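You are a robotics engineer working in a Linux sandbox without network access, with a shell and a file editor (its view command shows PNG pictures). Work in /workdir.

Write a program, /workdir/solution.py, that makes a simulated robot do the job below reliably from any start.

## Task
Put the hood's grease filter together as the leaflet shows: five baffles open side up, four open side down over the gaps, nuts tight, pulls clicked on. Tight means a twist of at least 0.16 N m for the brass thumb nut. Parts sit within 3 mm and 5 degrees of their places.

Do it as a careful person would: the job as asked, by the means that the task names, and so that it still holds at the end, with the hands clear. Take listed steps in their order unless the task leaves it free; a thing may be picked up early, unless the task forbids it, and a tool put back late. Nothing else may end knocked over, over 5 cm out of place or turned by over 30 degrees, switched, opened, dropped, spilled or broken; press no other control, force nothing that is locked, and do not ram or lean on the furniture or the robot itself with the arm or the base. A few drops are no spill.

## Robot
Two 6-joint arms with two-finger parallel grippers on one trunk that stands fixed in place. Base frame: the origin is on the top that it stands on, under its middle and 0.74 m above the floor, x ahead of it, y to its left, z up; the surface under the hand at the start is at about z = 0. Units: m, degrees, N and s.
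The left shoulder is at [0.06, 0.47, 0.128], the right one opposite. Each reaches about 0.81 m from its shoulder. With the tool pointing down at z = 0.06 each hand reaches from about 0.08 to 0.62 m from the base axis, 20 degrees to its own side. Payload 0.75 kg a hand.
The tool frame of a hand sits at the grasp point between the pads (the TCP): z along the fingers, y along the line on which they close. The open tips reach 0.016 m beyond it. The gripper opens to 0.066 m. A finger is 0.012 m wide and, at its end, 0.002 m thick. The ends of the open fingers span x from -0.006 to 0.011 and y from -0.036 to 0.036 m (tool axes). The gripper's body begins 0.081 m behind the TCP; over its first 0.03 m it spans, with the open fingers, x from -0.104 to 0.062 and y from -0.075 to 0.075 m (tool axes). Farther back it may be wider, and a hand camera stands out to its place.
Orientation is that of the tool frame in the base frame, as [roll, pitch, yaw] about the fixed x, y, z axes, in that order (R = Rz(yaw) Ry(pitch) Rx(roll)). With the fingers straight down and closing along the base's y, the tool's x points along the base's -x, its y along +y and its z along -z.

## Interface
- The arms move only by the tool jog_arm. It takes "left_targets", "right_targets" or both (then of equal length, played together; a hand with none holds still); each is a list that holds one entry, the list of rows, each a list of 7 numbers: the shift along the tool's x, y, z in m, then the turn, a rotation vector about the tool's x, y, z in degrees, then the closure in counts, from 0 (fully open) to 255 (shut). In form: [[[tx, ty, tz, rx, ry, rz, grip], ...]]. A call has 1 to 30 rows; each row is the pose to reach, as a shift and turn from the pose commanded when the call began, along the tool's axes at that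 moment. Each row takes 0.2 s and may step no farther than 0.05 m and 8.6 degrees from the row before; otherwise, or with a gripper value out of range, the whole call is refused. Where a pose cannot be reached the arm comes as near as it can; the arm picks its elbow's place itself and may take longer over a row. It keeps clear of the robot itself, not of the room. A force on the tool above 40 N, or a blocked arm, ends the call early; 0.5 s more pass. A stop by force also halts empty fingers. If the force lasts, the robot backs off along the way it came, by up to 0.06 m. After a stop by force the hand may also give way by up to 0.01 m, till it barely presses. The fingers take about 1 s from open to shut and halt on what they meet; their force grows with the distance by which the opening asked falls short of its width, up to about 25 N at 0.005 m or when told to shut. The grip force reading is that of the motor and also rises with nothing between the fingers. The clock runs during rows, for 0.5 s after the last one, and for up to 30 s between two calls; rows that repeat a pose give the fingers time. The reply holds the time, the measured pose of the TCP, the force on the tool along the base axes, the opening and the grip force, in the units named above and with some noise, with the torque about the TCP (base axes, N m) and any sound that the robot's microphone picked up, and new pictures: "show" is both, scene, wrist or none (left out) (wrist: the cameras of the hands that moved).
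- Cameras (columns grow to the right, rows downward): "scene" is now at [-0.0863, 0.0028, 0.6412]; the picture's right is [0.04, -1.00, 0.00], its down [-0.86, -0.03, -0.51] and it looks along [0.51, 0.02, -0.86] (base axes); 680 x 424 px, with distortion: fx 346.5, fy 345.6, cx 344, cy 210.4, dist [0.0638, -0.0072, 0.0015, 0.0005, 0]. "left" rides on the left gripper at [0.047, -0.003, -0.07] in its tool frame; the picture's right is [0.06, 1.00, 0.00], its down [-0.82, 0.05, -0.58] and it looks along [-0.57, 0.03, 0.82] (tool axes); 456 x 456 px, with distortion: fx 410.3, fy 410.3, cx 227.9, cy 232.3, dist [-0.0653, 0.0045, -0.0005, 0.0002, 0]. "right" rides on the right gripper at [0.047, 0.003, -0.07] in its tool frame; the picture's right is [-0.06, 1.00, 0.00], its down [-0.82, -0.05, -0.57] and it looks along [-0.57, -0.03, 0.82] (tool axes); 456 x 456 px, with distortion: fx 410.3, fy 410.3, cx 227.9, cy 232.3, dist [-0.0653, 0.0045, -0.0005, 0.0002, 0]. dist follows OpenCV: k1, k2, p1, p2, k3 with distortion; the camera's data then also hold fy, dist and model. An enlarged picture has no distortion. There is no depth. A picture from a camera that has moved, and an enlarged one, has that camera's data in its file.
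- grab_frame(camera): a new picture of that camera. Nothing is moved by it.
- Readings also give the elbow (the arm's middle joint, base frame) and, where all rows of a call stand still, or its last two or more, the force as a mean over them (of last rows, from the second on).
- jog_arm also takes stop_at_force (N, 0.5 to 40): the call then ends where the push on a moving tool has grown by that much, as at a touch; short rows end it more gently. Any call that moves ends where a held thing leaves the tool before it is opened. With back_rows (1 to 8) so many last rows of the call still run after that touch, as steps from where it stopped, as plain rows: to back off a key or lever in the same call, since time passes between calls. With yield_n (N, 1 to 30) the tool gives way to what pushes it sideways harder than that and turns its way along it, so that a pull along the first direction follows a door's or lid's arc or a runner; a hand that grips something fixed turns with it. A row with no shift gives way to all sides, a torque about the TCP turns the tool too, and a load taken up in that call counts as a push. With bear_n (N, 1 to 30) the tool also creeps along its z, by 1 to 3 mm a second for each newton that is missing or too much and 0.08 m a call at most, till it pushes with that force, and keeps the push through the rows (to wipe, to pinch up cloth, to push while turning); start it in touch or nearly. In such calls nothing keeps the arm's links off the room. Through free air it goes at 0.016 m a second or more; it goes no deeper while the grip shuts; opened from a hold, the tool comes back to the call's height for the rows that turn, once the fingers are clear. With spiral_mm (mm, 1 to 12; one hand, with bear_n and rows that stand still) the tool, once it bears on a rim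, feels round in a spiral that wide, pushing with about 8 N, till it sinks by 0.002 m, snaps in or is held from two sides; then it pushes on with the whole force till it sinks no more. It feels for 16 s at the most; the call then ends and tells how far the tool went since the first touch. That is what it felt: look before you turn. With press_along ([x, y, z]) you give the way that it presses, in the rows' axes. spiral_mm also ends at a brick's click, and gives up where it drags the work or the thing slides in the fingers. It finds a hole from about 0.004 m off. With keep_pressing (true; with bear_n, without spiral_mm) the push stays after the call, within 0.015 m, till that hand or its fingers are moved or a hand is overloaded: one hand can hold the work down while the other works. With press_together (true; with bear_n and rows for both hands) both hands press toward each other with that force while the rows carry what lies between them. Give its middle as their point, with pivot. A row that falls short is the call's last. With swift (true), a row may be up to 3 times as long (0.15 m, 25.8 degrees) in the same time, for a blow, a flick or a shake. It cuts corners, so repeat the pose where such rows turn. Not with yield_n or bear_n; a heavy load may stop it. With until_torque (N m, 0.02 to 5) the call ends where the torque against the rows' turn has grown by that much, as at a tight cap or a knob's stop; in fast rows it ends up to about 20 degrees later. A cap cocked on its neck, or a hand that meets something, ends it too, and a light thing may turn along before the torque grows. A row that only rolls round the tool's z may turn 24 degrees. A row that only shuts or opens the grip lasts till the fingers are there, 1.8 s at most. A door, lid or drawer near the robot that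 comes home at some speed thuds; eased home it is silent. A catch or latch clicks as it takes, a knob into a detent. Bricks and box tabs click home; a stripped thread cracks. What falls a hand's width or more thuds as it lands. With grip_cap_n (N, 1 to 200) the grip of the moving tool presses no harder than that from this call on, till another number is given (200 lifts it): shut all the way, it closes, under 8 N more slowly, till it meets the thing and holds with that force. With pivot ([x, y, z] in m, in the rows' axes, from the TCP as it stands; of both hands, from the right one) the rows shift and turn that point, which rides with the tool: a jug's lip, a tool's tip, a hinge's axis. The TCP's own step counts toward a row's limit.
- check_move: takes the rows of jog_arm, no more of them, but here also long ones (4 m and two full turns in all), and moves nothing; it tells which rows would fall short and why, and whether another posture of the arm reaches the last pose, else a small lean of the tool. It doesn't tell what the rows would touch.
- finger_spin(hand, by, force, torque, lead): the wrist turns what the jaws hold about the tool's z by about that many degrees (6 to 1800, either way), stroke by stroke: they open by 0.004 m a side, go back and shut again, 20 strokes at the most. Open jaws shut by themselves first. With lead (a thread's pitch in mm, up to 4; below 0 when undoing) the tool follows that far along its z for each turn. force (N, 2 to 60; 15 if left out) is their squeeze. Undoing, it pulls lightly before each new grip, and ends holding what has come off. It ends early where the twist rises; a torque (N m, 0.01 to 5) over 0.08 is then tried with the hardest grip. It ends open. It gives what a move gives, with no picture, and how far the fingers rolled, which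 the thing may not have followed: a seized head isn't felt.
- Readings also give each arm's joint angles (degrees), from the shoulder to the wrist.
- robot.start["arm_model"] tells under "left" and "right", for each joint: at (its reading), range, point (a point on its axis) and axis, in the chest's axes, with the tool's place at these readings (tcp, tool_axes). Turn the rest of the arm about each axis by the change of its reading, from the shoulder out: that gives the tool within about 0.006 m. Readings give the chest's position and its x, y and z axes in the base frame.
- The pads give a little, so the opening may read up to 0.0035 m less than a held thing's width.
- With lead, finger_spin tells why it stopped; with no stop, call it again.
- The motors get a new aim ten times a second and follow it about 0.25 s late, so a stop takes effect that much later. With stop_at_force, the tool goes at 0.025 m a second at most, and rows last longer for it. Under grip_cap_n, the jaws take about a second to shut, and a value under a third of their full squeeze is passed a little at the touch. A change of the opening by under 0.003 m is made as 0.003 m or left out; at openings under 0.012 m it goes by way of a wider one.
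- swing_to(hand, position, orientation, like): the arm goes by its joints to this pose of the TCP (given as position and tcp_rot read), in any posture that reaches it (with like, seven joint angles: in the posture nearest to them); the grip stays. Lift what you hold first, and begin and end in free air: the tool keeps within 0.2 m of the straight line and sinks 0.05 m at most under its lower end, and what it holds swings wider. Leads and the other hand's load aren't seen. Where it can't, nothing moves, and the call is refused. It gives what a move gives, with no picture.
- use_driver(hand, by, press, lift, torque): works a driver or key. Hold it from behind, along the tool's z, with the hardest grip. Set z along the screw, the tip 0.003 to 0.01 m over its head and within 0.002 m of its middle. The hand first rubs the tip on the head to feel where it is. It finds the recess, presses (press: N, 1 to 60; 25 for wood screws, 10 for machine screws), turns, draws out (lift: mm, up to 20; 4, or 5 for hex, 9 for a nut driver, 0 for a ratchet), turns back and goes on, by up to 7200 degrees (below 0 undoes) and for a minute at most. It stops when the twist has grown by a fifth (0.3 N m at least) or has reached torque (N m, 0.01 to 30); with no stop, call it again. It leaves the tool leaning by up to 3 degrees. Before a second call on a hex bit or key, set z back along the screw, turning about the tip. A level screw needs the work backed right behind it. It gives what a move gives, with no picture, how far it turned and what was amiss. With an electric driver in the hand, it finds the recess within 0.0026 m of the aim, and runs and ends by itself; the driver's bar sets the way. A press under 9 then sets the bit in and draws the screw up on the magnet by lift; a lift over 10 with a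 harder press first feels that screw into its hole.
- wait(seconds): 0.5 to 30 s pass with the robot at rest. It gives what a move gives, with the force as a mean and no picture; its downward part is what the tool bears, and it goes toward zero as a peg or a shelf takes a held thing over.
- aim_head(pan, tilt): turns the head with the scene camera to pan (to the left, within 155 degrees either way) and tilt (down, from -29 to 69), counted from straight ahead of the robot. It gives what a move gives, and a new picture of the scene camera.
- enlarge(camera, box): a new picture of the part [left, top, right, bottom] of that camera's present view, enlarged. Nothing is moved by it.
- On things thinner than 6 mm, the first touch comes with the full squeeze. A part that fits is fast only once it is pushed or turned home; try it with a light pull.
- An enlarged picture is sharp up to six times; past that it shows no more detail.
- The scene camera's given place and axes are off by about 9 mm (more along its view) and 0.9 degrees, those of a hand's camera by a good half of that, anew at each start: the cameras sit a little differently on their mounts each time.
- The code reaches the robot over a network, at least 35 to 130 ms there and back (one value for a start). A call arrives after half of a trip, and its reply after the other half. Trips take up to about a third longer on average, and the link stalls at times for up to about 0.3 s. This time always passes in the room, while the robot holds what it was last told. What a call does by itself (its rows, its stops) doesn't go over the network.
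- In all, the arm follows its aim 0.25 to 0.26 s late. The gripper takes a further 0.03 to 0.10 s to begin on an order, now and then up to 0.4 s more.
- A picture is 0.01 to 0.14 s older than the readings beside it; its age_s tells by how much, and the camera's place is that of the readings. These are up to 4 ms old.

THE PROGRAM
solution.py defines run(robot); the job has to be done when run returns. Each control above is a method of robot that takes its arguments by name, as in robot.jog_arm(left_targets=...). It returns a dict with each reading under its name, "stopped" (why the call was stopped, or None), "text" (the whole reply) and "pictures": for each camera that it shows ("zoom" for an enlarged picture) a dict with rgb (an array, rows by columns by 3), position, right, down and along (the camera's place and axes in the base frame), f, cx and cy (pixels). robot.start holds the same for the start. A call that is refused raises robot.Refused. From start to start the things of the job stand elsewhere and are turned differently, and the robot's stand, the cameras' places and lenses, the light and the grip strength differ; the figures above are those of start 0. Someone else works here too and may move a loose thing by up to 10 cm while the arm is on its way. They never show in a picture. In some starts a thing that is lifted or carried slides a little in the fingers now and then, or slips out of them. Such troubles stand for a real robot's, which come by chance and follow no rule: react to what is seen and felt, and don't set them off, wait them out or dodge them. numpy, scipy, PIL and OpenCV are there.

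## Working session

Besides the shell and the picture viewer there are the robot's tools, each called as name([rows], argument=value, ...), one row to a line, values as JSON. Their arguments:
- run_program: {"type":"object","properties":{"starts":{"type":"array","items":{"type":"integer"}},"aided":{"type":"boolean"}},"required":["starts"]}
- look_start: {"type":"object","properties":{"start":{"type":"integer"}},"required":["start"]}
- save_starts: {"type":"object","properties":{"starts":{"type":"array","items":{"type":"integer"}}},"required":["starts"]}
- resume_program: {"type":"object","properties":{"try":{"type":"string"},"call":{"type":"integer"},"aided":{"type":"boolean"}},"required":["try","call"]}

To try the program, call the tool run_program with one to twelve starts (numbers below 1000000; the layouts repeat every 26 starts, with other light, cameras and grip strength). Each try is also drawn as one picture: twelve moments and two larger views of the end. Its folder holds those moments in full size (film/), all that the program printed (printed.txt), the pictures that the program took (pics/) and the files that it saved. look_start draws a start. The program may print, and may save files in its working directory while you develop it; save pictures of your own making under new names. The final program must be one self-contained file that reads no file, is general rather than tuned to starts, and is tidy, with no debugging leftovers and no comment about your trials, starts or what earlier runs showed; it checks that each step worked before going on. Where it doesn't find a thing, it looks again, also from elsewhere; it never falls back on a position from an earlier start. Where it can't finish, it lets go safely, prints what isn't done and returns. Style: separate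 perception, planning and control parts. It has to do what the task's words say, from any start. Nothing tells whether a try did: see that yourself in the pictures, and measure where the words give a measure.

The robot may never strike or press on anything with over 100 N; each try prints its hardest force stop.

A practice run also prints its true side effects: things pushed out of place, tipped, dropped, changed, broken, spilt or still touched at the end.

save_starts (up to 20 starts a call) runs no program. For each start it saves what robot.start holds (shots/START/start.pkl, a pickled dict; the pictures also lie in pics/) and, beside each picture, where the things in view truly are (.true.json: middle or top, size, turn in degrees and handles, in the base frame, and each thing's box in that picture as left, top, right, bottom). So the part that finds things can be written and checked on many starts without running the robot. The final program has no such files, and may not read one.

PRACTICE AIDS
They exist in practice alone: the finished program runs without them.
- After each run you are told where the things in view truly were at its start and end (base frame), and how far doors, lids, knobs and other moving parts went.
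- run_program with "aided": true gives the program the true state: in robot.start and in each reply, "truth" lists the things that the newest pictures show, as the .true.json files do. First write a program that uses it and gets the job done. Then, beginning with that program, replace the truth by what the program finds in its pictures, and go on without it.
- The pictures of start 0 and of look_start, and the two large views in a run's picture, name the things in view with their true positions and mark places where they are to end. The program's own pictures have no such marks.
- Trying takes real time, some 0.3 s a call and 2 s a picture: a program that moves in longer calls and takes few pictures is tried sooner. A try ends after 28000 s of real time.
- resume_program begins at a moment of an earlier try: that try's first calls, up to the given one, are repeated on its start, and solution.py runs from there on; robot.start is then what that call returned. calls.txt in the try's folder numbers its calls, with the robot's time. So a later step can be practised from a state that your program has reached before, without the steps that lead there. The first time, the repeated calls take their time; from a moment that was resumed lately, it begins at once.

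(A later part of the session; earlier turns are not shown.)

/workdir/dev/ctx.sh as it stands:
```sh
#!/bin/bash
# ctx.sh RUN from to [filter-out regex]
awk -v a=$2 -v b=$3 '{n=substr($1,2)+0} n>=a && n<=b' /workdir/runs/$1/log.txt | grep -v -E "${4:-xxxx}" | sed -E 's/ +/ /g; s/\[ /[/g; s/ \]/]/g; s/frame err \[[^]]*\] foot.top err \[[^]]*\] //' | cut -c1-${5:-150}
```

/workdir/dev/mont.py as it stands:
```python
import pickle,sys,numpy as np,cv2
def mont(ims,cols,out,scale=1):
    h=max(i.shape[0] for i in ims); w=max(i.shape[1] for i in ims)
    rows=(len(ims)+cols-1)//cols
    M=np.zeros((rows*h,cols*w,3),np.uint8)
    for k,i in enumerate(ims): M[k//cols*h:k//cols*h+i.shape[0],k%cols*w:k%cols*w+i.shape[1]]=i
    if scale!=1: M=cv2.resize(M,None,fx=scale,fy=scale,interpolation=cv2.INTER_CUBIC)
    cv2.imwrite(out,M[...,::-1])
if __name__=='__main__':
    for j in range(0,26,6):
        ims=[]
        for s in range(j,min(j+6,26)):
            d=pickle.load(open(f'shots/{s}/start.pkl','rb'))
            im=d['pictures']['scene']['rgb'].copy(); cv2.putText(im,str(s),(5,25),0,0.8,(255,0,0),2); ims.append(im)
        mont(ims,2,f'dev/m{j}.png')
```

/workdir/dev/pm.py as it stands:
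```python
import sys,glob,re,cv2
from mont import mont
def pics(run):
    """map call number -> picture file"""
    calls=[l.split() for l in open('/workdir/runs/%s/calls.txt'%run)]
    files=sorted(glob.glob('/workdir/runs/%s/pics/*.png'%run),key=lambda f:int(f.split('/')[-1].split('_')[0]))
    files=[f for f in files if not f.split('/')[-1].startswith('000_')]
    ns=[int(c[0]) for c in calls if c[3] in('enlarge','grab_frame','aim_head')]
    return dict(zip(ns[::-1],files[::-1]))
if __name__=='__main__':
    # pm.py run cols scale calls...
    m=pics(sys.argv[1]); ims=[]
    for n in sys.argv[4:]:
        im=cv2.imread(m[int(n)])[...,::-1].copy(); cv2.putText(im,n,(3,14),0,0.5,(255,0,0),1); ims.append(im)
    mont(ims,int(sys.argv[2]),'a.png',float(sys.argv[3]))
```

```bash
cd /workdir; F='dq|ok . frame|TEXT|NO w frame|CK'; dev/ctx.sh 033_start60 110 135 "$F" 140; echo; dev/ctx.sh 033_start61 105 118 "$F" 140; echo; dev/ctx.sh 033_start77 201 222 "$F" 140;  echo; dev/ctx.sh 033_start61 664 682 "$F" 140; echo; dev/ctx.sh 033_start54 684 712 "$F" 140
```

```text
[110 170s] ok w baffle 0.64/p0.61 ext 86 u 1.3 [0.3 0.5 0.3 0. -0.2 0.1] of 0.64/21 0.65/17 0.67/25 (#0)
[110 170s] ok H baffle 0.85/p0.88 ext 76 u 0.9 [-1.1 0.1 -0. 0.1 -0.1 -0.1] of 0.88/26 0.85/30 0.91/30 (#1)
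[110 170s] misfit 9.7 0.7 [9.7 0.5 0.3 0.1 -0.2 0.]
[110 170s] TRUTH baffle err [9.7 -0.5 0.3] true rel [0. 1. 11.] yaw -91.0 -91.0 tilt 0
[111 172s] slid l 154 [0.2 -0.2 -1.2 -0.1 -0. 0.1] [-1. 3. -3.]
[115 178s] try baffle (342 47 11.0 yaw -0.4 tilt 0.1)
[115 178s] ok H baffle 0.86/p0.86 ext 102 u 1.2 [-1.1 0.2 2. 3.3 -0.2 0.] of 0.89/40 0.89/28 0.86/48 (#2)
[115 178s] misfit 8.9 2.3 [8.9 0.1 1.9 3.3 -0.2 -0.]
[117 184s] try baffle (325 283 16.1 yaw 0.2 tilt 0.0)
[117 184s] ok w baffle 0.82/p0.94 ext 88 u 0.5 [0.5 1.3 0.3 0. -0. 0.1] of 0.82/39 0.97/22 (#0)
[118 186s] slid l 61 [-1.3 2.7 1.7 -0.3 -0. -0.1] [-0. -0. 3.]
[119 186s] ok w baffle 0.81/p0.85 ext 98 u 1.3 [0.7 4.4 0.6 -0. -0. 0.] of 0.60/-8 0.79/8 0.63/22 0.81/36 (#3)
[120 188s] slid l 104 [-1.3 0.4 -0.5 -0.1 -0. 0.1] [0. 0. -3.]
[122 193s] try baffle (478 355 30.2 yaw -91.0 tilt 7.9)
[122 193s] NO w baffle 0.67/p0.53 ext 38 u 2.3 [0.4 -7.7 -4. -2.9 -0.4 -1.] of 0.40/-3 0.52/2 0.67/7 (#2)
[123 195s] slid l 181 [-1.2 2.2 -0.9 -0.1 0. -0.1] [1. -0. -3.]
[127 201s] ok H bar 0.98/p0.95 ext 76 u 3.3 [-0.3 2.6 0.1 0. -0. 0.] of 0.98/38 (#0)
[128 201s] ok H baffle 0.87/p0.89 ext 94 u 3.9 [-0.7 -1.2 -0.2 -0. 0. 0.] of 0.87/35 (#0)
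[129 201s] ok H baffle 0.77/p0.85 ext 128 u 1.0 [1.2 -0.1 0.1 0.2 0.2 0.1] of 0.77/49 0.79/52 (#0)
[131 201s] try baffle (329 455 16.0 yaw 0.0 tilt 0.0)
[131 201s] NO H baffle 0.68/p0.66 ext 126 u 0.2 [-0.6 0.6 0. 0. -0. 0.3] of 0.68/38 0.70/29 0.68/38 (#0)
[132 201s] try baffle (347 302 31.0 yaw 0.0 tilt 0.0)
[132 201s] NO H baffle 0.68/p0.55 ext 91 u 4.3 [3.6 18.8 7.6 -0.3 1.7 0.6] of 0.52/8 0.68/15 0.53/11 (#1)
[133 201s] try baffle (351 455 16.0 yaw 0.0 tilt 0.0)
[133 201s] ok H baffle 0.93/p0.89 ext 90 u 2.6 [-23. -0.6 -0. 0. 0. -0.2] of 0.63/26 0.93/45 (#1)
[135 210s] try baffle (131 -191 7.0 yaw 68.7 tilt 0.0)
[135 210s] ok w baffle 0.80/p0.71 ext 86 u 0.4 [0. -1.1 0.5 0. -0. -0.1] of 0.79/35 0.56/7 0.80/36 (#2)

[106 153s] ok w baffle 0.71/p0.75 ext 88 u 1.3 [0.6 0. 0.3 0. -0.2 0.] of 0.71/28 0.67/15 0.72/29 (#0)
[106 153s] ok H baffle 0.80/p0.00 ext 54 u 0.4 [-0. -0. 0. -0.1 0. -0.] of 0.80/23 0.70/16 0.92/27 (#0)
[106 153s] misfit 0.5 0.7 [0.5 0. 0.3 -0.1 -0.2 0.]
[106 153s] TRUTH baffle err [-0.3 0. 0.3] true rel [1. 48. 11.] yaw -90.0 -90.0 tilt 0
[109 163s] try baffle (386 438 7.1 yaw 16.0 tilt 0.0)
[109 163s] NO w baffle 0.62/p0.77 ext 83 u 1.3 [0. 0.5 3.4 -0. -0.3 0.1] of 0.61/18 0.83/15 0.62/19 (#2)
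[110 165s] slid l 161 [1.7 0.2 0.5 0.1 0.1 0.2] [0. -0. -3.]
[113 168s] ok H bar 0.96/p0.88 ext 82 u 2.0 [-0.7 0.2 0.1 -0. 0. -0.] of 0.96/45 (#0)
[116 170s] try baffle (354 108 16.0 yaw 0.0 tilt 0.0)
[116 170s] NO H baffle 0.50/p0.55 ext 109 u 0.5 [0.4 2.1 0.1 -0. -0. 0.1] of 0.48/5 0.55/5 0.50/12 (#2)
[117 170s] try baffle (505 590 7.0 yaw 44.0 tilt 0.0)
[117 170s] NO H baffle 0.51/p0.36 ext 116 u 0.5 [-0.7 -0.6 0. 0. -0. -1.] of 0.51/12 0.44/4 0.51/15 (#2)
[118 170s] try baffle (376 434 7.0 yaw 16.0 tilt 0.0)
[118 170s] ok H baffle 0.85/p0.90 ext 129 u 1.3 [11.4 1.1 0.1 0. -0. -0.2] of 0.85/60 0.51/12 (#0)

[201 274s] ok w baffle 0.74/p0.68 ext 83 u 1.8 [0.7 -0.4 0.4 -0.1 -0.3 -0.] of 0.74/28 0.74/20 0.77/31 (#0)
[201 274s] ok H baffle 0.89/p0.73 ext 78 u 1.0 [-0.8 -0.2 0. 0. -0. 0.1] of 0.95/33 0.89/34 (#1)
[201 274s] misfit 11.3 1.0 [11.3 -0.2 0.4 -0.1 -0.3 0.]
[201 274s] TRUTH baffle err [10.8 -0.2 0.3] true rel [2. -48. 11.] yaw -89.0 -89.0 tilt 0
[202 277s] slid l 155 [-0.2 0.7 0.3 0.2 -0.1 0.2] [-3. 5. -0.]
[206 283s] try baffle (356 1 10.9 yaw 1.7 tilt 0.1)
[206 283s] ok H baffle 0.93/p0.00 ext 79 u 0.9 [-0.7 -0.7 3. 1.6 0.3 -0.] of 0.93/43 0.84/16 0.92/44 (#0)
[206 283s] misfit 1.0 3.6 [-0.7 -0.7 3. 1.6 0.4 -0.]
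[209 293s] try baffle (330 -129 16.3 yaw 0.2 tilt 180.0)
[209 293s] ok w baffle 0.93/p0.92 ext 42 u 0.4 [-0.5 -1.8 0. 0. 0. 0.] of 0.93/23 0.41/3 (#0)
[210 295s] slid r 60 [0.3 0.3 0.4 0.1 -0.1 -0.] [0. -0. 2.]
[211 295s] NO w baffle 0.37/p0.03 ext 43 u 1.2 [0. -4.7 -0.3 -0. -0.3 0.3] of 0.34/-4 0.37/-2 (#1)
[212 297s] slid r 108 [-0.5 -0.4 -0.9 0.1 -0. 0.1] [0. 1. -4.]
[216 305s] ok H baffle 0.86/p0.91 ext 92 u 1.0 [-0. 0. -0.1 -0. 0. 0.] of 0.86/44 (#0)
[218 305s] try baffle (330 -197 16.0 yaw -8.0 tilt 0.0)
[218 305s] ok H baffle 0.85/p0.92 ext 91 u 0.7 [0.1 -0.9 -0.1 -0. 0. -1.1] of 0.42/5 0.85/42 (#1)
[220 312s] try baffle (331 -196 16.1 yaw 173.1 tilt 180.0)
[220 312s] ok w baffle 0.99/p0.97 ext 41 u 0.1 [0.3 -0. -0.1 -0. -0. 0.] of 0.99/25 0.37/-1 (#0)
[221 313s] slid r 59 [0. 0.4 0.1 0.2 -0.1 -0.1] [1. -0. 2.]
[222 313s] ok w baffle 0.91/p0.82 ext 44 u 0.9 [-0.5 0.6 0. -0. -0. -0.] of 0.91/23 (#0)
[222 313s] ok w baffle 0.91/p0.84 ext 48 u 0.2 [0. -0.1 0.1 0. 0. 0.] of 0.91/25 (#0)

[664 945s] slid r 107 [0.6 1.8 2.5 0.2 -0.6 2.] [0. 0. -3.]
[666 945s] ok w nut 0.78 ext 90 u 2.5 [1.4 1.1 -0.3 0. -0. -0.] of 0.78/31 0.84/35 (#0)
[666 945s] ok H nut 0.79 ext 82 u 1.4 [-0.1 -0.5 0.1 -0. -0. 0.] of 0.79/32 0.83/36 (#0)
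[666 945s] misfit 0.8 -0.2 [0.8 0.3 -0.2 -0. -0. -0.]
[666 945s] TRUTH nut err [-0.9 0. 0.6] true rel [-119. -100. 40.] yaw -19.0 -90.0 tilt 0
[669 952s] try thumb nut (67 -316 6.3 yaw 45.0 tilt 0.4)
[669 952s] ok w nut 0.77 ext 83 u 0.4 [-0.2 -0.4 -0.2 0. 0.2 -0.] of 0.77/32 0.33/-5 (#0)
[670 954s] slid r 46 [-0.1 -1.2 1. -0.2 0. 0.1] [0. 1. 2.]
[671 954s] NO w nut 0.12 ext 77 u 0.5 [0.3 0.2 0.1 0. -0. -0.] of 0.12/-20 0.15/-24 (#0)
[672 956s] slid r 104 [-1.2 -0.6 -0.6 -0.1 0.3 0.5] [0. 1. -4.]
[677 962s] try thumb nut (-10 -266 6.5 yaw 0.0 tilt 0.0)
[677 962s] ok H nut 0.78 ext 96 u 0.7 [-1.5 2.1 -0.2 0.2 0.2 -0.] of 0.78/38 0.39/-0 0.76/18 0.61/8 0.63/14 0.62/12 0.62/9 0.83/21 0.74/16 0
[680 969s] try thumb nut (120 -598 6.4 yaw 150.0 tilt 0.3)
[680 969s] ok w nut 0.89 ext 88 u 0.7 [-0.3 0.3 -0.4 -0.2 0.3 -0.] of 0.89/45 0.60/21 (#0)
[681 971s] slid r 46 [-0.4 0.5 -0.4 0.1 0.4 0.2] [1. 0. 2.]
[682 971s] ok w nut 0.81 ext 85 u 0.6 [0.4 0.2 -0.2 0.1 -0.2 0.] of 0.81/36 0.79/35 (#0)

[685 1030s] ok w nut 0.84 ext 93 u 1.1 [0.8 0.1 -0.1 -0. -0. -0.] of 0.84/42 0.90/47 (#0)
[685 1030s] ok H nut 0.76 ext 77 u 0.8 [0. 0.2 0. 0. -0. -0.] of 0.76/29 0.82/32 (#0)
[685 1030s] misfit 0.6 -0.0 [0.5 0.3 -0. -0. -0. -0.]
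[685 1030s] TRUTH nut err [-0.1 0.2 0.8] true rel [-122. 98. 40.] yaw -48.0 -89.0 tilt 0
[690 1045s] try thumb nut (610 -251 6.6 yaw -0.0 tilt 179.3)
[690 1045s] ok w nut 0.77 ext 82 u 0.2 [-0. 0. 0.1 -0. 0.2 -0.] of 0.43/3 0.77/32 (#1)
[691 1046s] slid r 113 [2. -2.2 5.4 0. -0.2 -0.2] [-8. -4. -3.]
[693 1049s] try thumb nut (610 -251 6.6 yaw 165.0 tilt 0.9)
[693 1049s] ok w nut 0.63 ext 72 u 0.5 [-0.2 0. 0.6 -0. 0.1 -0.] of 0.63/17 0.67/18 (#0)
[694 1050s] slid r 53 [3.6 -3. 4.9 0.1 -0.4 -0.1] [1. 0. 3.]
[695 1050s] ok w nut 0.86 ext 83 u 1.4 [0.6 0.2 -0.9 0.1 0.2 -0.] of 0.86/39 (#0)
[696 1053s] slid r 18 [-0.4 -1. -0.3 -0. -0.4 -0.2] [-3. -2. 2.]
[697 1054s] open r 0 -> 23.4 [4. 2. 5.] [-0.2 -0.9 -0.7 -0.2 -0.4 -0.]
[698 1056s] slid r 104 [0.1 -1.1 -0.5 -0.2 -0.1 -0.3] [0. -0. -3.]
[699 1057s] open r 40 -> 39.9 [-2. 0. -3.] [0.4 -0.3 5.9 0.1 -0.2 -0.4]
[700 1059s] slid r 153 [0.2 -2.9 -0.1 0.1 -0. -0.5] [1. 1. -3.]
[705 1067s] try thumb nut (599 -200 6.5 yaw 0.0 tilt 0.0)
[705 1067s] ok H nut 0.87 ext 78 u 1.0 [2.4 -0.8 0. 0.2 0.8 -0.] of 0.87/38 0.62/23 0.66/24 0.66/16 0.82/33 0.79/32 0.77/31 0.79/26 0.80/23 
[707 1073s] try thumb nut (602 -201 6.5 yaw -135.0 tilt 0.9)
[707 1073s] ok w nut 0.73 ext 71 u 0.7 [-1. -1.2 -0.7 0.1 -0.1 0.] of 0.73/25 0.50/7 (#0)
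[708 1075s] slid r 52 [0.7 -1.6 4.4 0.3 -0.7 -0.2] [-5. -3. 1.]
[709 1075s] ok w nut 0.77 ext 78 u 1.2 [0.6 -0.2 0. 0.2 0. 0.] of 0.77/29 0.76/29 (#0)
[710 1077s] slid r 18 [0. -1.8 -0.1 -0.1 -0.1 -0.2] [-7. -3. 1.]
[711 1078s] open r 0 -> 23.1 [-8. -4. 0.] [1.1 -0.9 0.4 -0.1 -0.1 -0.1]
[712 1080s] slid r 100 [-0.9 -2.5 -4.6 -0.6 0.6 -0.4] [2. 1. -4.]
```

```bash
cd /workdir; F='dq|ok . frame|TEXT|NO w frame|CK'; dev/ctx.sh 033_start69 700 730 "$F" 150; echo; dev/ctx.sh 033_start66 345 400 "$F|ok w baffle" 150 | cut -c1-130
```

```text
[700 1024s] STOPPED jog_arm stopped in row 4 (left hand): the torque grew by the amount asked; the commanded pose is now the measured one
[700 1024s] roll -140 twist -0.14 STOP
[702 1026s] tightened 0.25 friction 0.03
[702 1026s] stroke from turns 6.00 twist 0.25
[703 1027s] open l 36 -> 36.3 [-0. -0. -4.] [0.2 -2.4 1.2 -0.5 -0.2 0.7]
[704 1029s] slid l 113 [1.4 -2.8 8.2 -0.9 -0.8 1.1] [-0. -0. -4.]
[706 1029s] ok w nut 0.75 ext 92 u 1.7 [-1. 0.5 -0. -0. -0. 0.] of 0.75/32 0.76/32 (#0)
[706 1029s] ok H nut 0.93 ext 75 u 0.3 [0.1 0.4 -1.2 0.7 0.8 -1.] of 0.83/34 0.93/41 (#1)
[706 1029s] misfit 1.2 -1.2 [-0.8 0.7 -1.2 0.6 0.8 -1.]
[706 1029s] TRUTH nut err [0.9 1.4 -0.9] true rel [118. 101. 40.] yaw 171.0 -89.0 tilt 0
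[710 1040s] try thumb nut (46 -284 6.4 yaw 15.0 tilt 0.5)
[710 1040s] ok w nut 0.84 ext 85 u 0.6 [-0.4 -0.7 -0.2 -0.1 0.5 0.] of 0.84/39 0.39/-0 (#0)
[711 1042s] slid r 42 [-1.7 -2.9 -2.3 -0. 0.2 -0.2] [1. 1. 2.]
[712 1042s] ok w nut 0.82 ext 78 u 1.0 [0.7 0.1 0.2 0. -0.2 -0.] of 0.82/34 0.81/33 (#0)
[713 1043s] slid r 18 [-0.5 -0.5 0.3 -0.4 0.2 0.] [5. -1. 10.]
[714 1044s] open r 0 -> 23.3 [4. -1. 15.] [-1.1 -1.5 0.2 -0.4 0.3 -0.2]
[715 1047s] STOPPED jog_arm stopped in row 7 (right hand): the held thing left the tool; the commanded pose is now the measured one
[716 1048s] open r 40 -> 40.0 [-0. 0. -0.] [-0. -0.1 -0. 0. -0. 0.1]
[717 1050s] slid r 150 [-0.2 -1.4 -0.3 -0.2 0.2 0.1] [0. 1. -4.]
[723 1057s] try thumb nut (83 -347 6.5 yaw 0.0 tilt 0.0)
[723 1057s] ok H nut 0.85 ext 97 u 1.0 [2.6 4. -0. 0.2 -0.3 0.] of 0.69/28 0.85/45 0.65/17 0.53/2 0.54/9 0.55/10 0.58/10 0.48/1 0.42/1 0.71/10 (#1)
[726 1060s] ok H nut 0.82 ext 101 u 0.5 [-0. 0. -0. 0.3 -0.1 0.] of 0.82/45 0.81/44 (#0)
[728 1060s] ok H nut 0.81 ext 102 u 0.2 [-0. -0. 0. 0.1 -0. 0.] of 0.81/44 0.81/44 (#0)
[728 1060s] HALT

[345 509s] TRUTH baffle err [-3. -0.2 -0.2] true rel [-6. 289. 92.] yaw 90.0 -90.0 tilt 180
[345 509s] MOVE seat left (336 29 17.0 yaw -180.0 tilt 179.9) held [-3.5 -0.1 -13.2 -0.1 -179.5 -0.] 0.5s
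[347 512s] TRUTH baffle err [-0.7 -0.8 1.1] true rel [0. -23. 92.] yaw 90.0 -90.0 tilt 179
[348 514s] slid l 56 [-0.3 0.6 1.4 0. 0.2 -0.2] [0. -0. 2.]
[350 514s] ok H baffle 0.84/p0.82 ext 62 u 0.7 [-0. 0.1 0. -0.1 0. 0.] of 0.84/28 0.87/30 (#0)
[350 514s] TRUTH baffle err [-0.3 -0.1 0.5] true rel [0. -23. 42.] yaw 90.0 -90.0 tilt 179
[350 514s] misfit 1.1 2.0 [-0.4 0.9 1.5 0.2 0.3 -0.1]
[351 517s] slid l 53 [0.3 1.2 -1.2 0.1 -0. -0.] [3. -4. -0.]
[352 517s] TRUTH baffle err [-0.8 -0.3 1.] true rel [1. -23. 39.] yaw 90.0 -90.0 tilt 180
[352 517s] misfit 0.8 -0.9 [0.1 0.7 -0.9 0.1 0. -0.]
[353 519s] slid l 42 [0.4 -0.2 0.8 -0.2 -0.3 0.1] [-1. 5. 4.]
[354 519s] TRUTH baffle err [-1.2 0. 1.3] true rel [1. -24. 26.] yaw 90.0 -90.0 tilt 175
[354 519s] misfit 0.7 8.3 [-0.2 0. -0.7 0. -4.9 0.2]
[356 527s] slid l 42 [-0.9 -1.5 1. -0. -0.2 -0.4] [3. -7. -2.]
[357 527s] TRUTH baffle err [-2.3 -0.4 0.9] true rel [1. -25. 28.] yaw 89.0 -90.0 tilt 176
[357 527s] misfit 2.5 9.0 [-1.3 -1.4 0.9 -0. -4.4 -0.3]
[358 529s] slid l 64 [-1.2 -0.8 -1.9 0.2 -0.1 0.1] [1. -2. -3.]
[359 529s] TRUTH baffle err [-1.4 0.3 1.] true rel [0. -25. 52.] yaw 90.0 -90.0 tilt 176
[360 531s] slid l 53 [-1. -0.1 -0.2 0.1 0. -0.] [-4. 6. -2.]
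[362 531s] ok H baffle 0.86/p0.88 ext 57 u 2.2 [-0.6 0. -0.3 0.1 0.6 -0.] of 0.86/23 (#0)
[362 531s] TRUTH baffle err [-1.8 -0.2 1.4] true rel [1. -24. 40.] yaw 90.0 -90.0 tilt 180
[362 531s] misfit 0.9 1.8 [-0.9 -0.2 0.4 0.1 0.7 -0.]
[363 534s] slid l 51 [1.2 0.6 -2.2 0.2 0.2 0.1] [6. -8. -1.]
[364 534s] TRUTH baffle err [-1.8 -0.2 0.9] true rel [3. -23. 38.] yaw 90.0 -90.0 tilt 180
[364 534s] misfit 1.5 -2.0 [1.1 0.8 -2.1 0.2 0. 0.1]
[365 535s] slid l 52 [-0.7 0.6 -1.4 0.1 0.1 0.1] [6. -9. -1.]
[366 535s] TRUTH baffle err [-1.5 -0.5 0.7] true rel [1. -23. 39.] yaw 90.0 -90.0 tilt 180
[366 535s] misfit 0.8 -1.2 [-0.6 0.6 -1.3 0.1 0. 0.]
[367 538s] slid l 43 [0.1 -1. 2.8 -0.3 -0.3 0.2] [1. 0. 2.]
[368 538s] TRUTH baffle err [-1.8 0.3 1.2] true rel [2. -25. 29.] yaw 90.0 -90.0 tilt 177
[368 538s] misfit 1.1 7.9 [0.1 -0.7 2.2 -0.3 -3.1 0.2]
[370 544s] slid l 41 [-0.6 -1.1 0.8 0. 0.1 -0.6] [6. -10. -1.]
[371 544s] TRUTH baffle err [-1.7 0.2 1.2] true rel [1. -25. 28.] yaw 89.0 -90.0 tilt 176
[371 544s] misfit 2.2 7.3 [-0.7 -0.8 1.2 0.1 -3.3 -0.7]
[372 547s] slid l 65 [-0.2 -0.4 -0.2 0.1 0.1 -0.] [2. -2. -4.]
[373 547s] TRUTH baffle err [-2.2 -0.2 1.4] true rel [2. -24. 53.] yaw 90.0 -90.0 tilt 176
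[374 549s] slid l 55 [-0.4 -0.4 2.8 0.1 -0.1 -0.2] [-6. 7. -2.]
[376 549s] ok H baffle 0.89/p0.89 ext 58 u 0.7 [-0.1 -0.1 -0. 0.3 0.1 -0.] of 0.89/29 (#0)
[376 549s] TRUTH baffle err [-1.8 0.2 1.7] true rel [2. -25. 42.] yaw 89.0 -90.0 tilt 179
[376 549s] misfit 1.1 2.9 [0.1 -0.7 2.7 -0.2 0.1 -0.2]
[377 551s] slid l 50 [-0.3 -0.1 -1.9 -0.1 0.1 0.2] [5. -5. -1.]
[378 551s] TRUTH baffle err [-2.3 -0.1 1.2] true rel [2. -24. 38.] yaw 90.0 -90.0 tilt 179
[378 551s] misfit 0.6 -1.6 [-0.3 -0.1 -1.8 -0.1 0.1 0.2]
[379 553s] slid l 41 [0.2 0.9 1.7 0. -0.2 -0.2] [-3. 3. 2.]
[380 553s] TRUTH baffle err [-1.6 -0.3 1.6] true rel [2. -23. 28.] yaw 89.0 -90.0 tilt 176
[380 553s] misfit 1.1 2.1 [0.3 0.7 1.6 0.1 -0.3 -0.2]
[380 553s] misfit 1.1 2.1 [0.3 0.7 1.6 0.1 -0.3 -0.2]
[381 555s] slid l 38 [0.7 -0.3 11.2 -0.6 -0.1 0.] [-4. 6. 13.]
[382 555s] TRUTH baffle err [-2.2 -0.3 1.] true rel [3. -24. 26.] yaw 90.0 -90.0 tilt 175
[382 555s] misfit 1.2 19.2 [0.8 -0.3 11.5 -0.7 -4.2 0.1]
[384 563s] slid l 37 [0. -2.1 11.4 -0.8 -0.4 -0.5] [5. -5. 7.]
[385 563s] TRUTH baffle err [-2. 0. 0.6] true rel [2. -26. 26.] yaw 89.0 -90.0 tilt 175
[385 563s] misfit 2.9 12.8 [-0.1 -1.9 11.2 -0.9 -0.9 -0.5]
[386 565s] slid l 51 [-0.5 -0.3 -0.6 0.1 0.2 -0.1] [2. -3. -4.]
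[387 567s] slid l 108 [0.3 -1.3 2.9 -0.1 -0.2 0.1] [-7. 9. -3.]
[387 567s] MOVE seat left (336 28 17.0 yaw -180.0 tilt 179.9) held [-7. -0.2 -10.4 0.4 -159.8 0.2] 0.9s
[389 569s] TRUTH baffle err [-1.5 -0.5 0.3] true rel [1. -24. 88.] yaw 89.0 -90.0 tilt 176
[390 571s] slid l 52 [0.1 -0.6 1.3 -0.3 -0.2 -0.1] [0. 1. 1.]
[392 571s] ok H baffle 0.94/p0.96 ext 58 u 0.3 [-0.1 -0. -0. -0.1 0.1 0.] of 0.94/33 (#0)
[392 571s] TRUTH baffle err [-1.8 -0.5 1.3] true rel [2. -24. 41.] yaw 89.0 -90.0 tilt 179
[392 571s] misfit 0.9 1.5 [0.1 -0.5 1.3 -0.1 -0.1 -0.2]
[393 574s] slid l 52 [-0.6 0.3 1.1 0.3 0. 0.1] [-3. 4. -1.]
[394 574s] TRUTH baffle err [-2.6 0.3 1.3] true rel [2. -24. 41.] yaw 90.0 -90.0 tilt 179
[394 574s] misfit 0.8 1.3 [-0.7 0.4 1.3 0.2 -0. 0.1]
[395 576s] slid l 38 [-1.4 -0.3 0.5 0.2 -0. 0.1] [-1. 2. 0.]
[396 576s] TRUTH baffle err [-2.2 -0.3 0.6] true rel [1. -24. 28.] yaw 90.0 -90.0 tilt 179
[396 576s] misfit 1.3 0.6 [-1.2 -0.3 0.6 0.2 -0. 0.1]
[396 576s] misfit 1.3 0.6 [-1.2 -0.3 0.6 0.2 -0. 0.1]
[397 578s] slid l 28 [-1.2 -0.4 2.3 0. -0.1 0.1] [-0. -0. 2.]
[398 578s] TRUTH baffle err [-2.2 0.4 0.8] true rel [1. -25. 17.] yaw 90.0 -90.0 tilt 180
[398 578s] misfit 1.4 2.4 [-1.2 -0.6 2.3 0. -0. 0.]
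[398 578s] misfit 1.4 2.4 [-1.2 -0.6 2.3 0. -0. 0.]
[399 580s] open l 40 -> 40.5 [-1. 1. 2.] [-1. 0.3 -0.1 -0.1 -0.1 -0.1]
[400 582s] slid l 105 [-0.1 0.2 -0.1 -1.1 -0.6 0.4] [8. -10. 0.]
```

```bash
cd /workdir; cat src/g_planner.py
```

```text
# ======================================================================================
# Planning
# ======================================================================================

OTHER = dict(zip(SIDES, SIDES[::-1]))
HOPELESS = 1000.0
WIDE_PLAY, NARROW_PLAY = 14 * MM, 8 * MM


class Setback(Exception):
    """A step didn't work out. The job goes on from what is seen afterwards."""


class Holds:
    """For one arm and a part at one pose, the cheapest way to hold it with each of some grips.

    `cost` is per grip. `tool` is the tool's pose for it, and `place` the one of the part's equivalent poses that
    goes with it. A part that is picked up may be taken at a slant, since it turns as the fingers shut.
    """

    SLANTS = np.radians([0, -7, 7, -14, 14])

    def __init__(self, hand, kind, place, grips, relief, picking=False, most_tilt=40 * DEG):
        slants = self.SLANTS if picking else self.SLANTS[:1]
        places = place @ kind.symmetries
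        tools = places[:, None] @ grips[:, None, None] @ np.array([about(PINCH, turn(X, a)) for a in slants])
        tilt = np.arccos(np.clip(-tools[..., 2, 2], -1, 1))
        cost = np.where(tilt <= most_tilt, (tilt / (24 * DEG)) ** 2 + (slants / (10 * DEG)) ** 2, HOPELESS)
        cost[cost < HOPELESS] += self._strain(hand, tools[cost < HOPELESS])
        opening = kind.width + (WIDE_PLAY if picking else NARROW_PLAY)
        cost[cost < HOPELESS] += hindrance(relief, tools[cost < HOPELESS], opening)
        rows = np.arange(len(grips))
        spin, slant = np.unravel_index(cost.reshape(len(grips), -1).argmin(axis=1), cost.shape[1:])
        self.tool, self.place = tools[rows, spin, slant], places[spin]
        self.cost = cost[rows, spin, slant] + (kind.mass * 9.81 * grips[:, 0, 3] / 0.04) ** 2

    @staticmethod
    def _strain(hand, tools):
        """The cost of joints near their ends at these poses, above them and on the way in."""
        leeway = np.minimum(hand.leeway(tools), hand.leeway(shift(z=0.03) @ tools))
        leeway[:, 2] += 3 * DEG * (leeway[:, 2] > 0)
        leeway = np.minimum(leeway.min(axis=1), np.delete(hand.leeway(tools @ shift(z=-0.06)), 2, axis=1).min(axis=1))
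        joints = hand.joints_for(tools)
        stretch = 0.5 * ((40 * DEG - joints[:, 2]) / (24 * DEG)).clip(0) ** 2
        cost = 0.6 * (1 - leeway / (6 * DEG)).clip(0) + 0.03 * np.abs(joints[:, 5]) + stretch
        for k in np.flatnonzero((joints[:, 2] > 122 * DEG) & (leeway > 0)):
            cost[k] += crowding(hand.linkage, joints[k])
        return np.where(leeway > 0, cost, HOPELESS)


def crowding(linkage, joints):
    """The cost of a folded arm with the hand near its own base, which the robot doesn't let it come close to."""
    points = carry(linkage.tool(joints), HAND_CORNERS) - linkage.shoulder
    room = (np.hypot(points[:, 0], points[:, 1]) + (points[:, 2] - 0.05).clip(0)).min()
    return 0.3 * max(0.0, 120 - room / MM) + 0.5 * max(0.0, joints[2] / DEG - 143)


def hindrance(relief, tools, opening):
    """The cost of coming close to other things with the hand at each of these poses."""
    probes = hand_probes(round(opening / MM))
    points = carry(tools, probes) - np.outer(probes[:, 2] < -45 * MM, Z * 8 * MM)
    tight, roomy = relief.headroom(points), relief.headroom(points, roomy=True)
    return np.where(tight > -2.5 * MM, 0.5 * (0.5 - tight / MM).clip(0) + 1.0 * (roomy < -2.5 * MM), HOPELESS)


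def can_share(kind, grips, others):
    """Whether two hands can hold a part together, for each grip, each other grip and each of the part's symmetries.

    They come from opposite sides, with the fingers apart or crossed.
    """
    first, second = grips[:, None, None], (kind.symmetries @ others[:, None])[None]
    facing, along = ((first[..., :3, k] * second[..., :3, k]).sum(axis=-1) for k in (2, 1))
    apart = np.linalg.norm(carry(first, [PINCH]) - carry(second, [PINCH]), axis=-1)[..., 0]
    return (facing < -0.45) & ((apart > 28 * MM) | (np.abs(along) < 0.15))


class Ways:
    """The costs of getting a part of one kind to a seat: directly, from hand to hand, or set down in between."""

    HANDOVER, RELAY = 4.0, 3.0

    def __init__(self, bench, kind, grips):
        self.bench, self.kind, self.grips, self.relief = bench, kind, grips, bench.relief()
        self.sharing = np.where(can_share(kind, grips, grips).any(axis=2), self.HANDOVER, HOPELESS)
        if kind.is_round:
            self.sharing += 2 + 3 * (1 + np.outer(grips[:, 2, 2], grips[:, 2, 2]))
        self.spots = [(self.holds(place, self.relief), self.holds(place, self.relief, picking=True))
                      for place in self._free_places()]

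    def holds(self, place, relief, **options):
        return {side: Holds(hand, self.kind, place, self.grips, relief, **options)
                for side, hand in self.bench.hands.items()}

    def _free_places(self):
        """Poses on level, empty spots: some between the arms, and some before each of them."""
        kind, chosen = self.kind, []
        half = np.abs(kind.shape.corners[:, :2]).max(axis=0) + 12 * MM
        footprint = np.array([(x, y, 0) for x in np.linspace(-half[0], half[0], math.ceil(half[0] / (4 * MM)))
                              for y in np.linspace(-half[1], half[1], 7)])
        yaws = [0] if kind.is_round else [0, math.pi / 2]
        places = np.array([flat(x, y, 0, yaw) for x in np.arange(0.11, 0.46, 0.012)
                           for y in np.arange(-0.42, 0.42, 0.012) for yaw in yaws])
        heights = self.relief.under(carry(places, footprint))
        places[:, 2, 3] = heights.max(axis=1)
        free = (np.ptp(heights, axis=1) < MM) & (places[:, 2, 3] < 11 * MM)
        free &= (np.abs(carry(inv(self.bench.frame.pose()), places[:, :3, 3])[:, :2]) > 0.14).any(axis=1)
        places = places[free]
        for anchor in [(0.22, 0.0)] * (6 if kind.is_round else 2) + [(0.3, 0.27), (0.3, -0.27)]:
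            if len(places):
                chosen.append(places[np.linalg.norm(places[:, :2, 3] - anchor, axis=1).argmin()])
                places = places[np.linalg.norm(places[:, :2, 3] - chosen[-1][:2, 3], axis=1) > 0.03]
        return [kind.resting(rest, *place[:3, 3], heading(place)) for place in chosen
                for rest in kind.rests[:1 if kind.is_round else 2]]

    def _unseen(self, hand):
        """The cost of grips with which the hand's camera sees neither end of the part."""
        ends = carry(np.linalg.inv(self.grips @ hand.camera.nominal), self.kind.ends)
        return 2.0 * ~(np.abs(ends[..., 1]) < 0.5 * ends[..., 2]).any(axis=1)

    def to(self, seat):
        """For each side and grip, what it costs to go on directly, by the other hand, and by way of each spot."""
        at_seat = self.holds(self.bench.frame.pose() @ seat.above(0), self.relief, most_tilt=32 * DEG)
        direct = {side: 1.5 * at_seat[side].cost + self._unseen(hand) for side, hand in self.bench.hands.items()}
        best = direct
        for _ in range(3):
            onward = [self.RELAY + min((picks[side].cost + best[side]).min() for side in SIDES) for _, picks in self.spots]
            options = {side: np.array([direct[side], (self.sharing + best[OTHER[side]]).min(axis=1),
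                                       *(puts[side].cost + rest for (puts, _), rest in zip(self.spots, onward))])
                       for side in SIDES}
            best = {side: options[side].min(axis=0) for side in SIDES}
        return options, at_seat


class Planner:
    """Chooses which part goes where, by which hand and way."""

    EASY_REACH = 0.56

    def __init__(self, bench):
        self.bench, self.hands = bench, bench.hands
        self.random = np.random.default_rng(0)
        turns = Rotation.random(8000, random_state=0).as_matrix()
        self.meeting_poses = np.array([pose(self.random.uniform((0.18, -0.1, 0.16), (0.36, 0.1, 0.28)), r) for r in turns])

    def _whim(self, thing, count):
        """Random costs that grow with a thing's setbacks, so that what failed isn't simply repeated."""
        return self.random.random(count) * thing.setbacks

    def next_pick(self, seats, later_seats):
        """The seat to fill next, the part for it, the side, and the tool's pose and the part's pose for the pick.

        The parts are shared out over the seats of later steps too.
        """
        kind = seats[0].kind
        things, wanted = self.bench.loose(kind), seats + [seat for seat in later_seats if seat.kind is kind]
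        ways = Ways(self.bench, kind, kind.grips)
        onward = np.array([[ways.to(seat)[0][side].min(axis=0) for side in SIDES] for seat in wanted])
        picks = [ways.holds(thing.pose(), self.bench.relief([thing]), picking=True) for thing in things]
        taking = np.array([[holds[side].cost + self._whim(thing, len(kind.grips)) + thing.setbacks for side in SIDES]
                           for thing, holds in zip(things, picks)])
        total = (taking[:, None] + onward[None]).reshape(len(things), len(wanted), -1)
        cheapest = total.min(axis=2).clip(max=HOPELESS)
        pairs = zip(*linear_sum_assignment(cheapest + 100 * (np.arange(len(wanted)) >= len(seats))))
        cost, i, j = min((cheapest[i, j], i, j) for i, j in pairs if j < len(seats))
        if cost >= HOPELESS:
            i, j = np.unravel_index(cheapest[:, :len(seats)].argmin(), (len(things), len(seats)))
        if cheapest[i, j] >= HOPELESS:
            raise Setback(f"no {kind.name} can be taken and brought to its seat")
        side, grip = divmod(int(total[i, j].argmin()), len(kind.grips))
        holds = picks[i][SIDES[side]]
        return wanted[j], things[i], SIDES[side], holds.tool[grip], holds.place[grip]

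    def next_move(self, side, thing, seat):
        """What to do with a held part: ("seat", its pose there), ("pass", meeting) or ("set down", its pose)."""
        kind, grip = thing.kind, inv(thing.local())
        ways = Ways(self.bench, kind, np.array([*kind.grips, grip]))
        options, at_seat = ways.to(seat)
        costs = options[side][:, -1]
        costs[2:] = np.minimum(costs[2:], [HOPELESS / 2 + puts[side].cost[-1] for puts, _ in ways.spots])
        for choice in np.argsort(costs):
            if costs[choice] >= HOPELESS:
                break
            if choice == 0:
                return "seat", at_seat[side].place[-1]
            if choice > 1:
                return "set down", ways.spots[choice - 2][0][side].place[-1]
            taking = (ways.sharing[-1] + options[OTHER[side]].min(axis=0))[:-1]
            meeting = self._meeting(side, thing, [kind.grips[k] for k in np.argsort(taking)[:12] if taking[k] < HOPELESS])
            if meeting:
                return "pass", meeting
        raise Setback(f"there is no way on with the {kind.name} in the {side} hand")

    def spot(self, side, thing):
        """The pose at which a held part is most easily set down."""
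        ways = Ways(self.bench, thing.kind, inv(thing.local())[None])
        holds = min((puts[side] for puts, _ in ways.spots), key=lambda holds: holds.cost[0], default=None)
        if holds is None or holds.cost[0] >= HOPELESS:
            raise Setback(f"there is no place to set the {thing.kind.name} down")
        return holds.place[0]

    def _meeting(self, side, thing, grips):
        """For passing a part on: the giver's tool pose, a symmetry of the part and the taker's grip; or None."""
        kind, held, relief = thing.kind, inv(thing.local()), self.bench.relief()
        giver, taker = self.hands[side], self.hands[OTHER[side]]
        probes = hand_probes(round((kind.width + WIDE_PLAY) / MM))
        for grip in grips:
            found = []
            for spin in kind.symmetries[can_share(kind, held[None], grip[None])[0, 0]]:
                between_hands = inv(held) @ spin @ grip
                points = carry(between_hands, probes)
                if min(fingers(round(kind.width / MM)).distance(points).min(), GRIPPER.distance(points).min() - 0.01) < 2.5 * MM:
                    continue
                giving, taking = self.meeting_poses, self.meeting_poses @ between_hands
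                leeway = np.min([hand.leeway(tools @ shift(z=-back)).min(axis=1) for back in (0, 0.08)
                                 for hand, tools in ((giver, giving), (taker, taking))], axis=0)
                effort = sum(np.abs(hand.joints_for(tools)[:, [3, 5]]).sum(axis=1)
                             for hand, tools in ((giver, giving), (taker, taking)))
                cost = 3 * (1 - leeway / (20 * DEG)).clip(0) + 0.25 * effort + 8 * giving[:, 2, 3]
                for k in np.argsort(np.where(leeway > 4 * DEG, cost, np.inf))[:min(40, (leeway > 4 * DEG).sum())]:
                    points = np.vstack([carry(giving[k], probes), carry(taking[k], probes),
                                        carry(giving[k] @ thing.local(), kind.shape.corners)])
                    if relief.headroom(points, roomy=True) > 0.04:
                        found.append((cost[k], giving[k], spin, grip))
                        break
            if found:
                return min(found, key=lambda option: option[0])[1:]
        return None

    def _longest_reach(self, frame_pose):
        """How far from a shoulder the farthest stud is, for the arms that can turn to it."""
        tools = frame_pose @ np.array([shift(x, y, 0.06) @ turn(Y, math.pi) for x in (-0.121, 0.121) for y in (-0.1, 0.1)])
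        return np.min([np.linalg.norm((tools[:, :3, 3] - hand.linkage.shoulder)[:, :2], axis=1)
                       + (hand.leeway(tools)[:, 0] < 2.5 * DEG) for hand in self.hands.values()], axis=0).max()

    def frame_pull(self):
        """How to draw the frame closer, so that all studs are in easy reach: side, grip and shift; or None."""
        start, relief = self.bench.frame.pose(), self.bench.relief([self.bench.frame])
        footprint = np.array([(x, y, 0) for x in np.linspace(-0.136, 0.136, 70) for y in np.linspace(-0.144, 0.144, 70)])
        at_start = {side: Holds(hand, FRAMES, start, FRAMES.grips, relief).cost for side, hand in self.hands.items()}
        best, plan = max(self._longest_reach(start), self.EASY_REACH), None
        for (k, grip), way in itertools.product(enumerate(FRAMES.grips), np.arange(42, 9, -4) * MM):
            direction = unit(start[:3, :3] @ carry(grip, [PINCH])[0] * [1, 1, 0])
            end = pose(direction * way) @ start
            if relief.under(carry(pose(direction * 12 * MM) @ end, footprint)).max() > 0:
                continue
            for side, hand in self.hands.items():
                effort = at_start[side][k] + Holds(hand, FRAMES, end, grip[None], relief).cost[0]
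                cost = max(self._longest_reach(end), self.EASY_REACH) + 0.1 * way + MM * effort
                if cost < best:
                    best, plan = cost, (side, grip, direction * way)
        return plan

    def upright_hand(self, point, opening, without):
        """The side that comes down on a point most nearly upright, and the range of roll that is free there."""
        relief, options = self.bench.relief(without), []
        for side, hand in self.hands.items():
            joints = hand.joints_for(hand.upright(point))
            rolls = np.arange(-168, 169, 6) * DEG
            tools = np.array([hand.links(np.r_[joints[:5], roll])[2] for roll in rolls])
            free = (hindrance(relief, tools, opening) < HOPELESS) & (hand.linkage.leeway(joints)[:5].min() > 0)
            runs = [[roll for _, roll in run] for ok, run in itertools.groupby(zip(free, rolls), lambda pair: pair[0]) if ok]
            if runs:
                run = max(runs, key=len)
                options.append((-tools[0, 2, 2] + 1e-4 * len(run) + 0.01 * min(joints[2], 1.0), side, (run[0], run[-1])))
        if not options:
            raise Setback("neither hand can come down on the place")
        return max(options)[1:]

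    def viewpoint(self, side, point, distance, yaws, lean):
        """A tool pose at which the hand's camera looks at a point, or at the nearest place that it can."""
        hand = self.hands[side]
        tools = np.array([turn(Z, yaw) @ turn(Y, math.pi + lean) for yaw in yaws])
        cameras = tools @ hand.camera.nominal
        ideal = point - distance * cameras[:, :3, 2] - cameras[:, :3, 3]
        home = np.array([0.27, 0.6 * hand.linkage.shoulder[1], ideal[0, 2]])
        tools = np.array([pose(at + share * (home - at), tool) for share in np.linspace(0, 1, 30) for at, tool in zip(ideal, tools)])
        clear = self.bench.relief().headroom(carry(tools, hand_probes(66)), roomy=True) > 0.04
        return tools[np.argmax(clear & (hand.leeway(tools).min(axis=1) > 3 * DEG))]

    def path(self, side, start, goal):
        """Joint angles that lead from start to goal clear of the things, the leaflet and the other arm."""
        hand, other = self.hands[side], self.hands[OTHER[side]]
        relief, probes = self.bench.relief(), hand_probes(round(hand.opening / MM))[::2]
        solids = other.solids(other.joints)
        if self.bench.held(side):
            probes = np.vstack([probes, carry(self.bench.held(side).local(), self.bench.held(side).shape.skin(15 * MM))])
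        if self.bench.held(other.side):
            solids.append((self.bench.held(other.side).shape, self.bench.held(other.side).pose()))

        def room(joints):
            points = carry(hand.links(joints)[2], probes)
            return min(relief.headroom(points, roomy=True), *(shape.distance(carry(inv(at), points)).min() for shape, at in solids))

        def stretch(a, b):
            return list(np.linspace(a, b, 2 + int(np.abs((b - a) * [1, 1, 1, 0.5, 0.5, 0.35]).max() / (1.5 * DEG)))[1:])

        needed = min(25 * MM, room(start) - 2 * MM, room(goal) - 2 * MM)
        for attempt in range(400):
            via = (start + goal) / 2 + self.random.normal(size=6) * min(attempt, 100) * 0.008 * np.array([0.6, 0.5, 0.7, 1, 1, 2])
            via = via.clip(hand.linkage.lowest, hand.linkage.highest) if attempt else via
            path = stretch(start, via) + stretch(via, goal)
            if all(room(path[k]) >= needed for k in self.random.permutation(len(path))):
                return path
        raise Setback(f"there is no free way for the {side} arm")
```

```bash
cd /workdir/dev; python3 - <<'EOF'
from pm import pics
import cv2,numpy as np
m=pics('033_start69'); print([(k,v[-14:]) for k,v in m.items() if k>708])
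ims=[cv2.imread(m[k]) for k in (710,712,722,728) if k in m]
ims=[cv2.resize(i,(int(i.shape[1]*424/i.shape[0]),424)) for i in ims]
W=1110
rows=[np.hstack([ims[0],ims[2]]),np.hstack([ims[1],ims[3]])]
cv2.imwrite('/workdir/a.png',np.vstack(rows))
EOF
```

```text
[(728, 's/779_zoom.png'), (727, 's/778_zoom.png'), (726, 's/777_zoom.png'), (725, 's/776_zoom.png'), (724, '/775_scene.png'), (723, 's/774_zoom.png'), (722, 's/773_zoom.png'), (721, '/772_scene.png'), (720, 's/771_zoom.png'), (712, '/762_right.png'), (710, '/760_right.png')]
```

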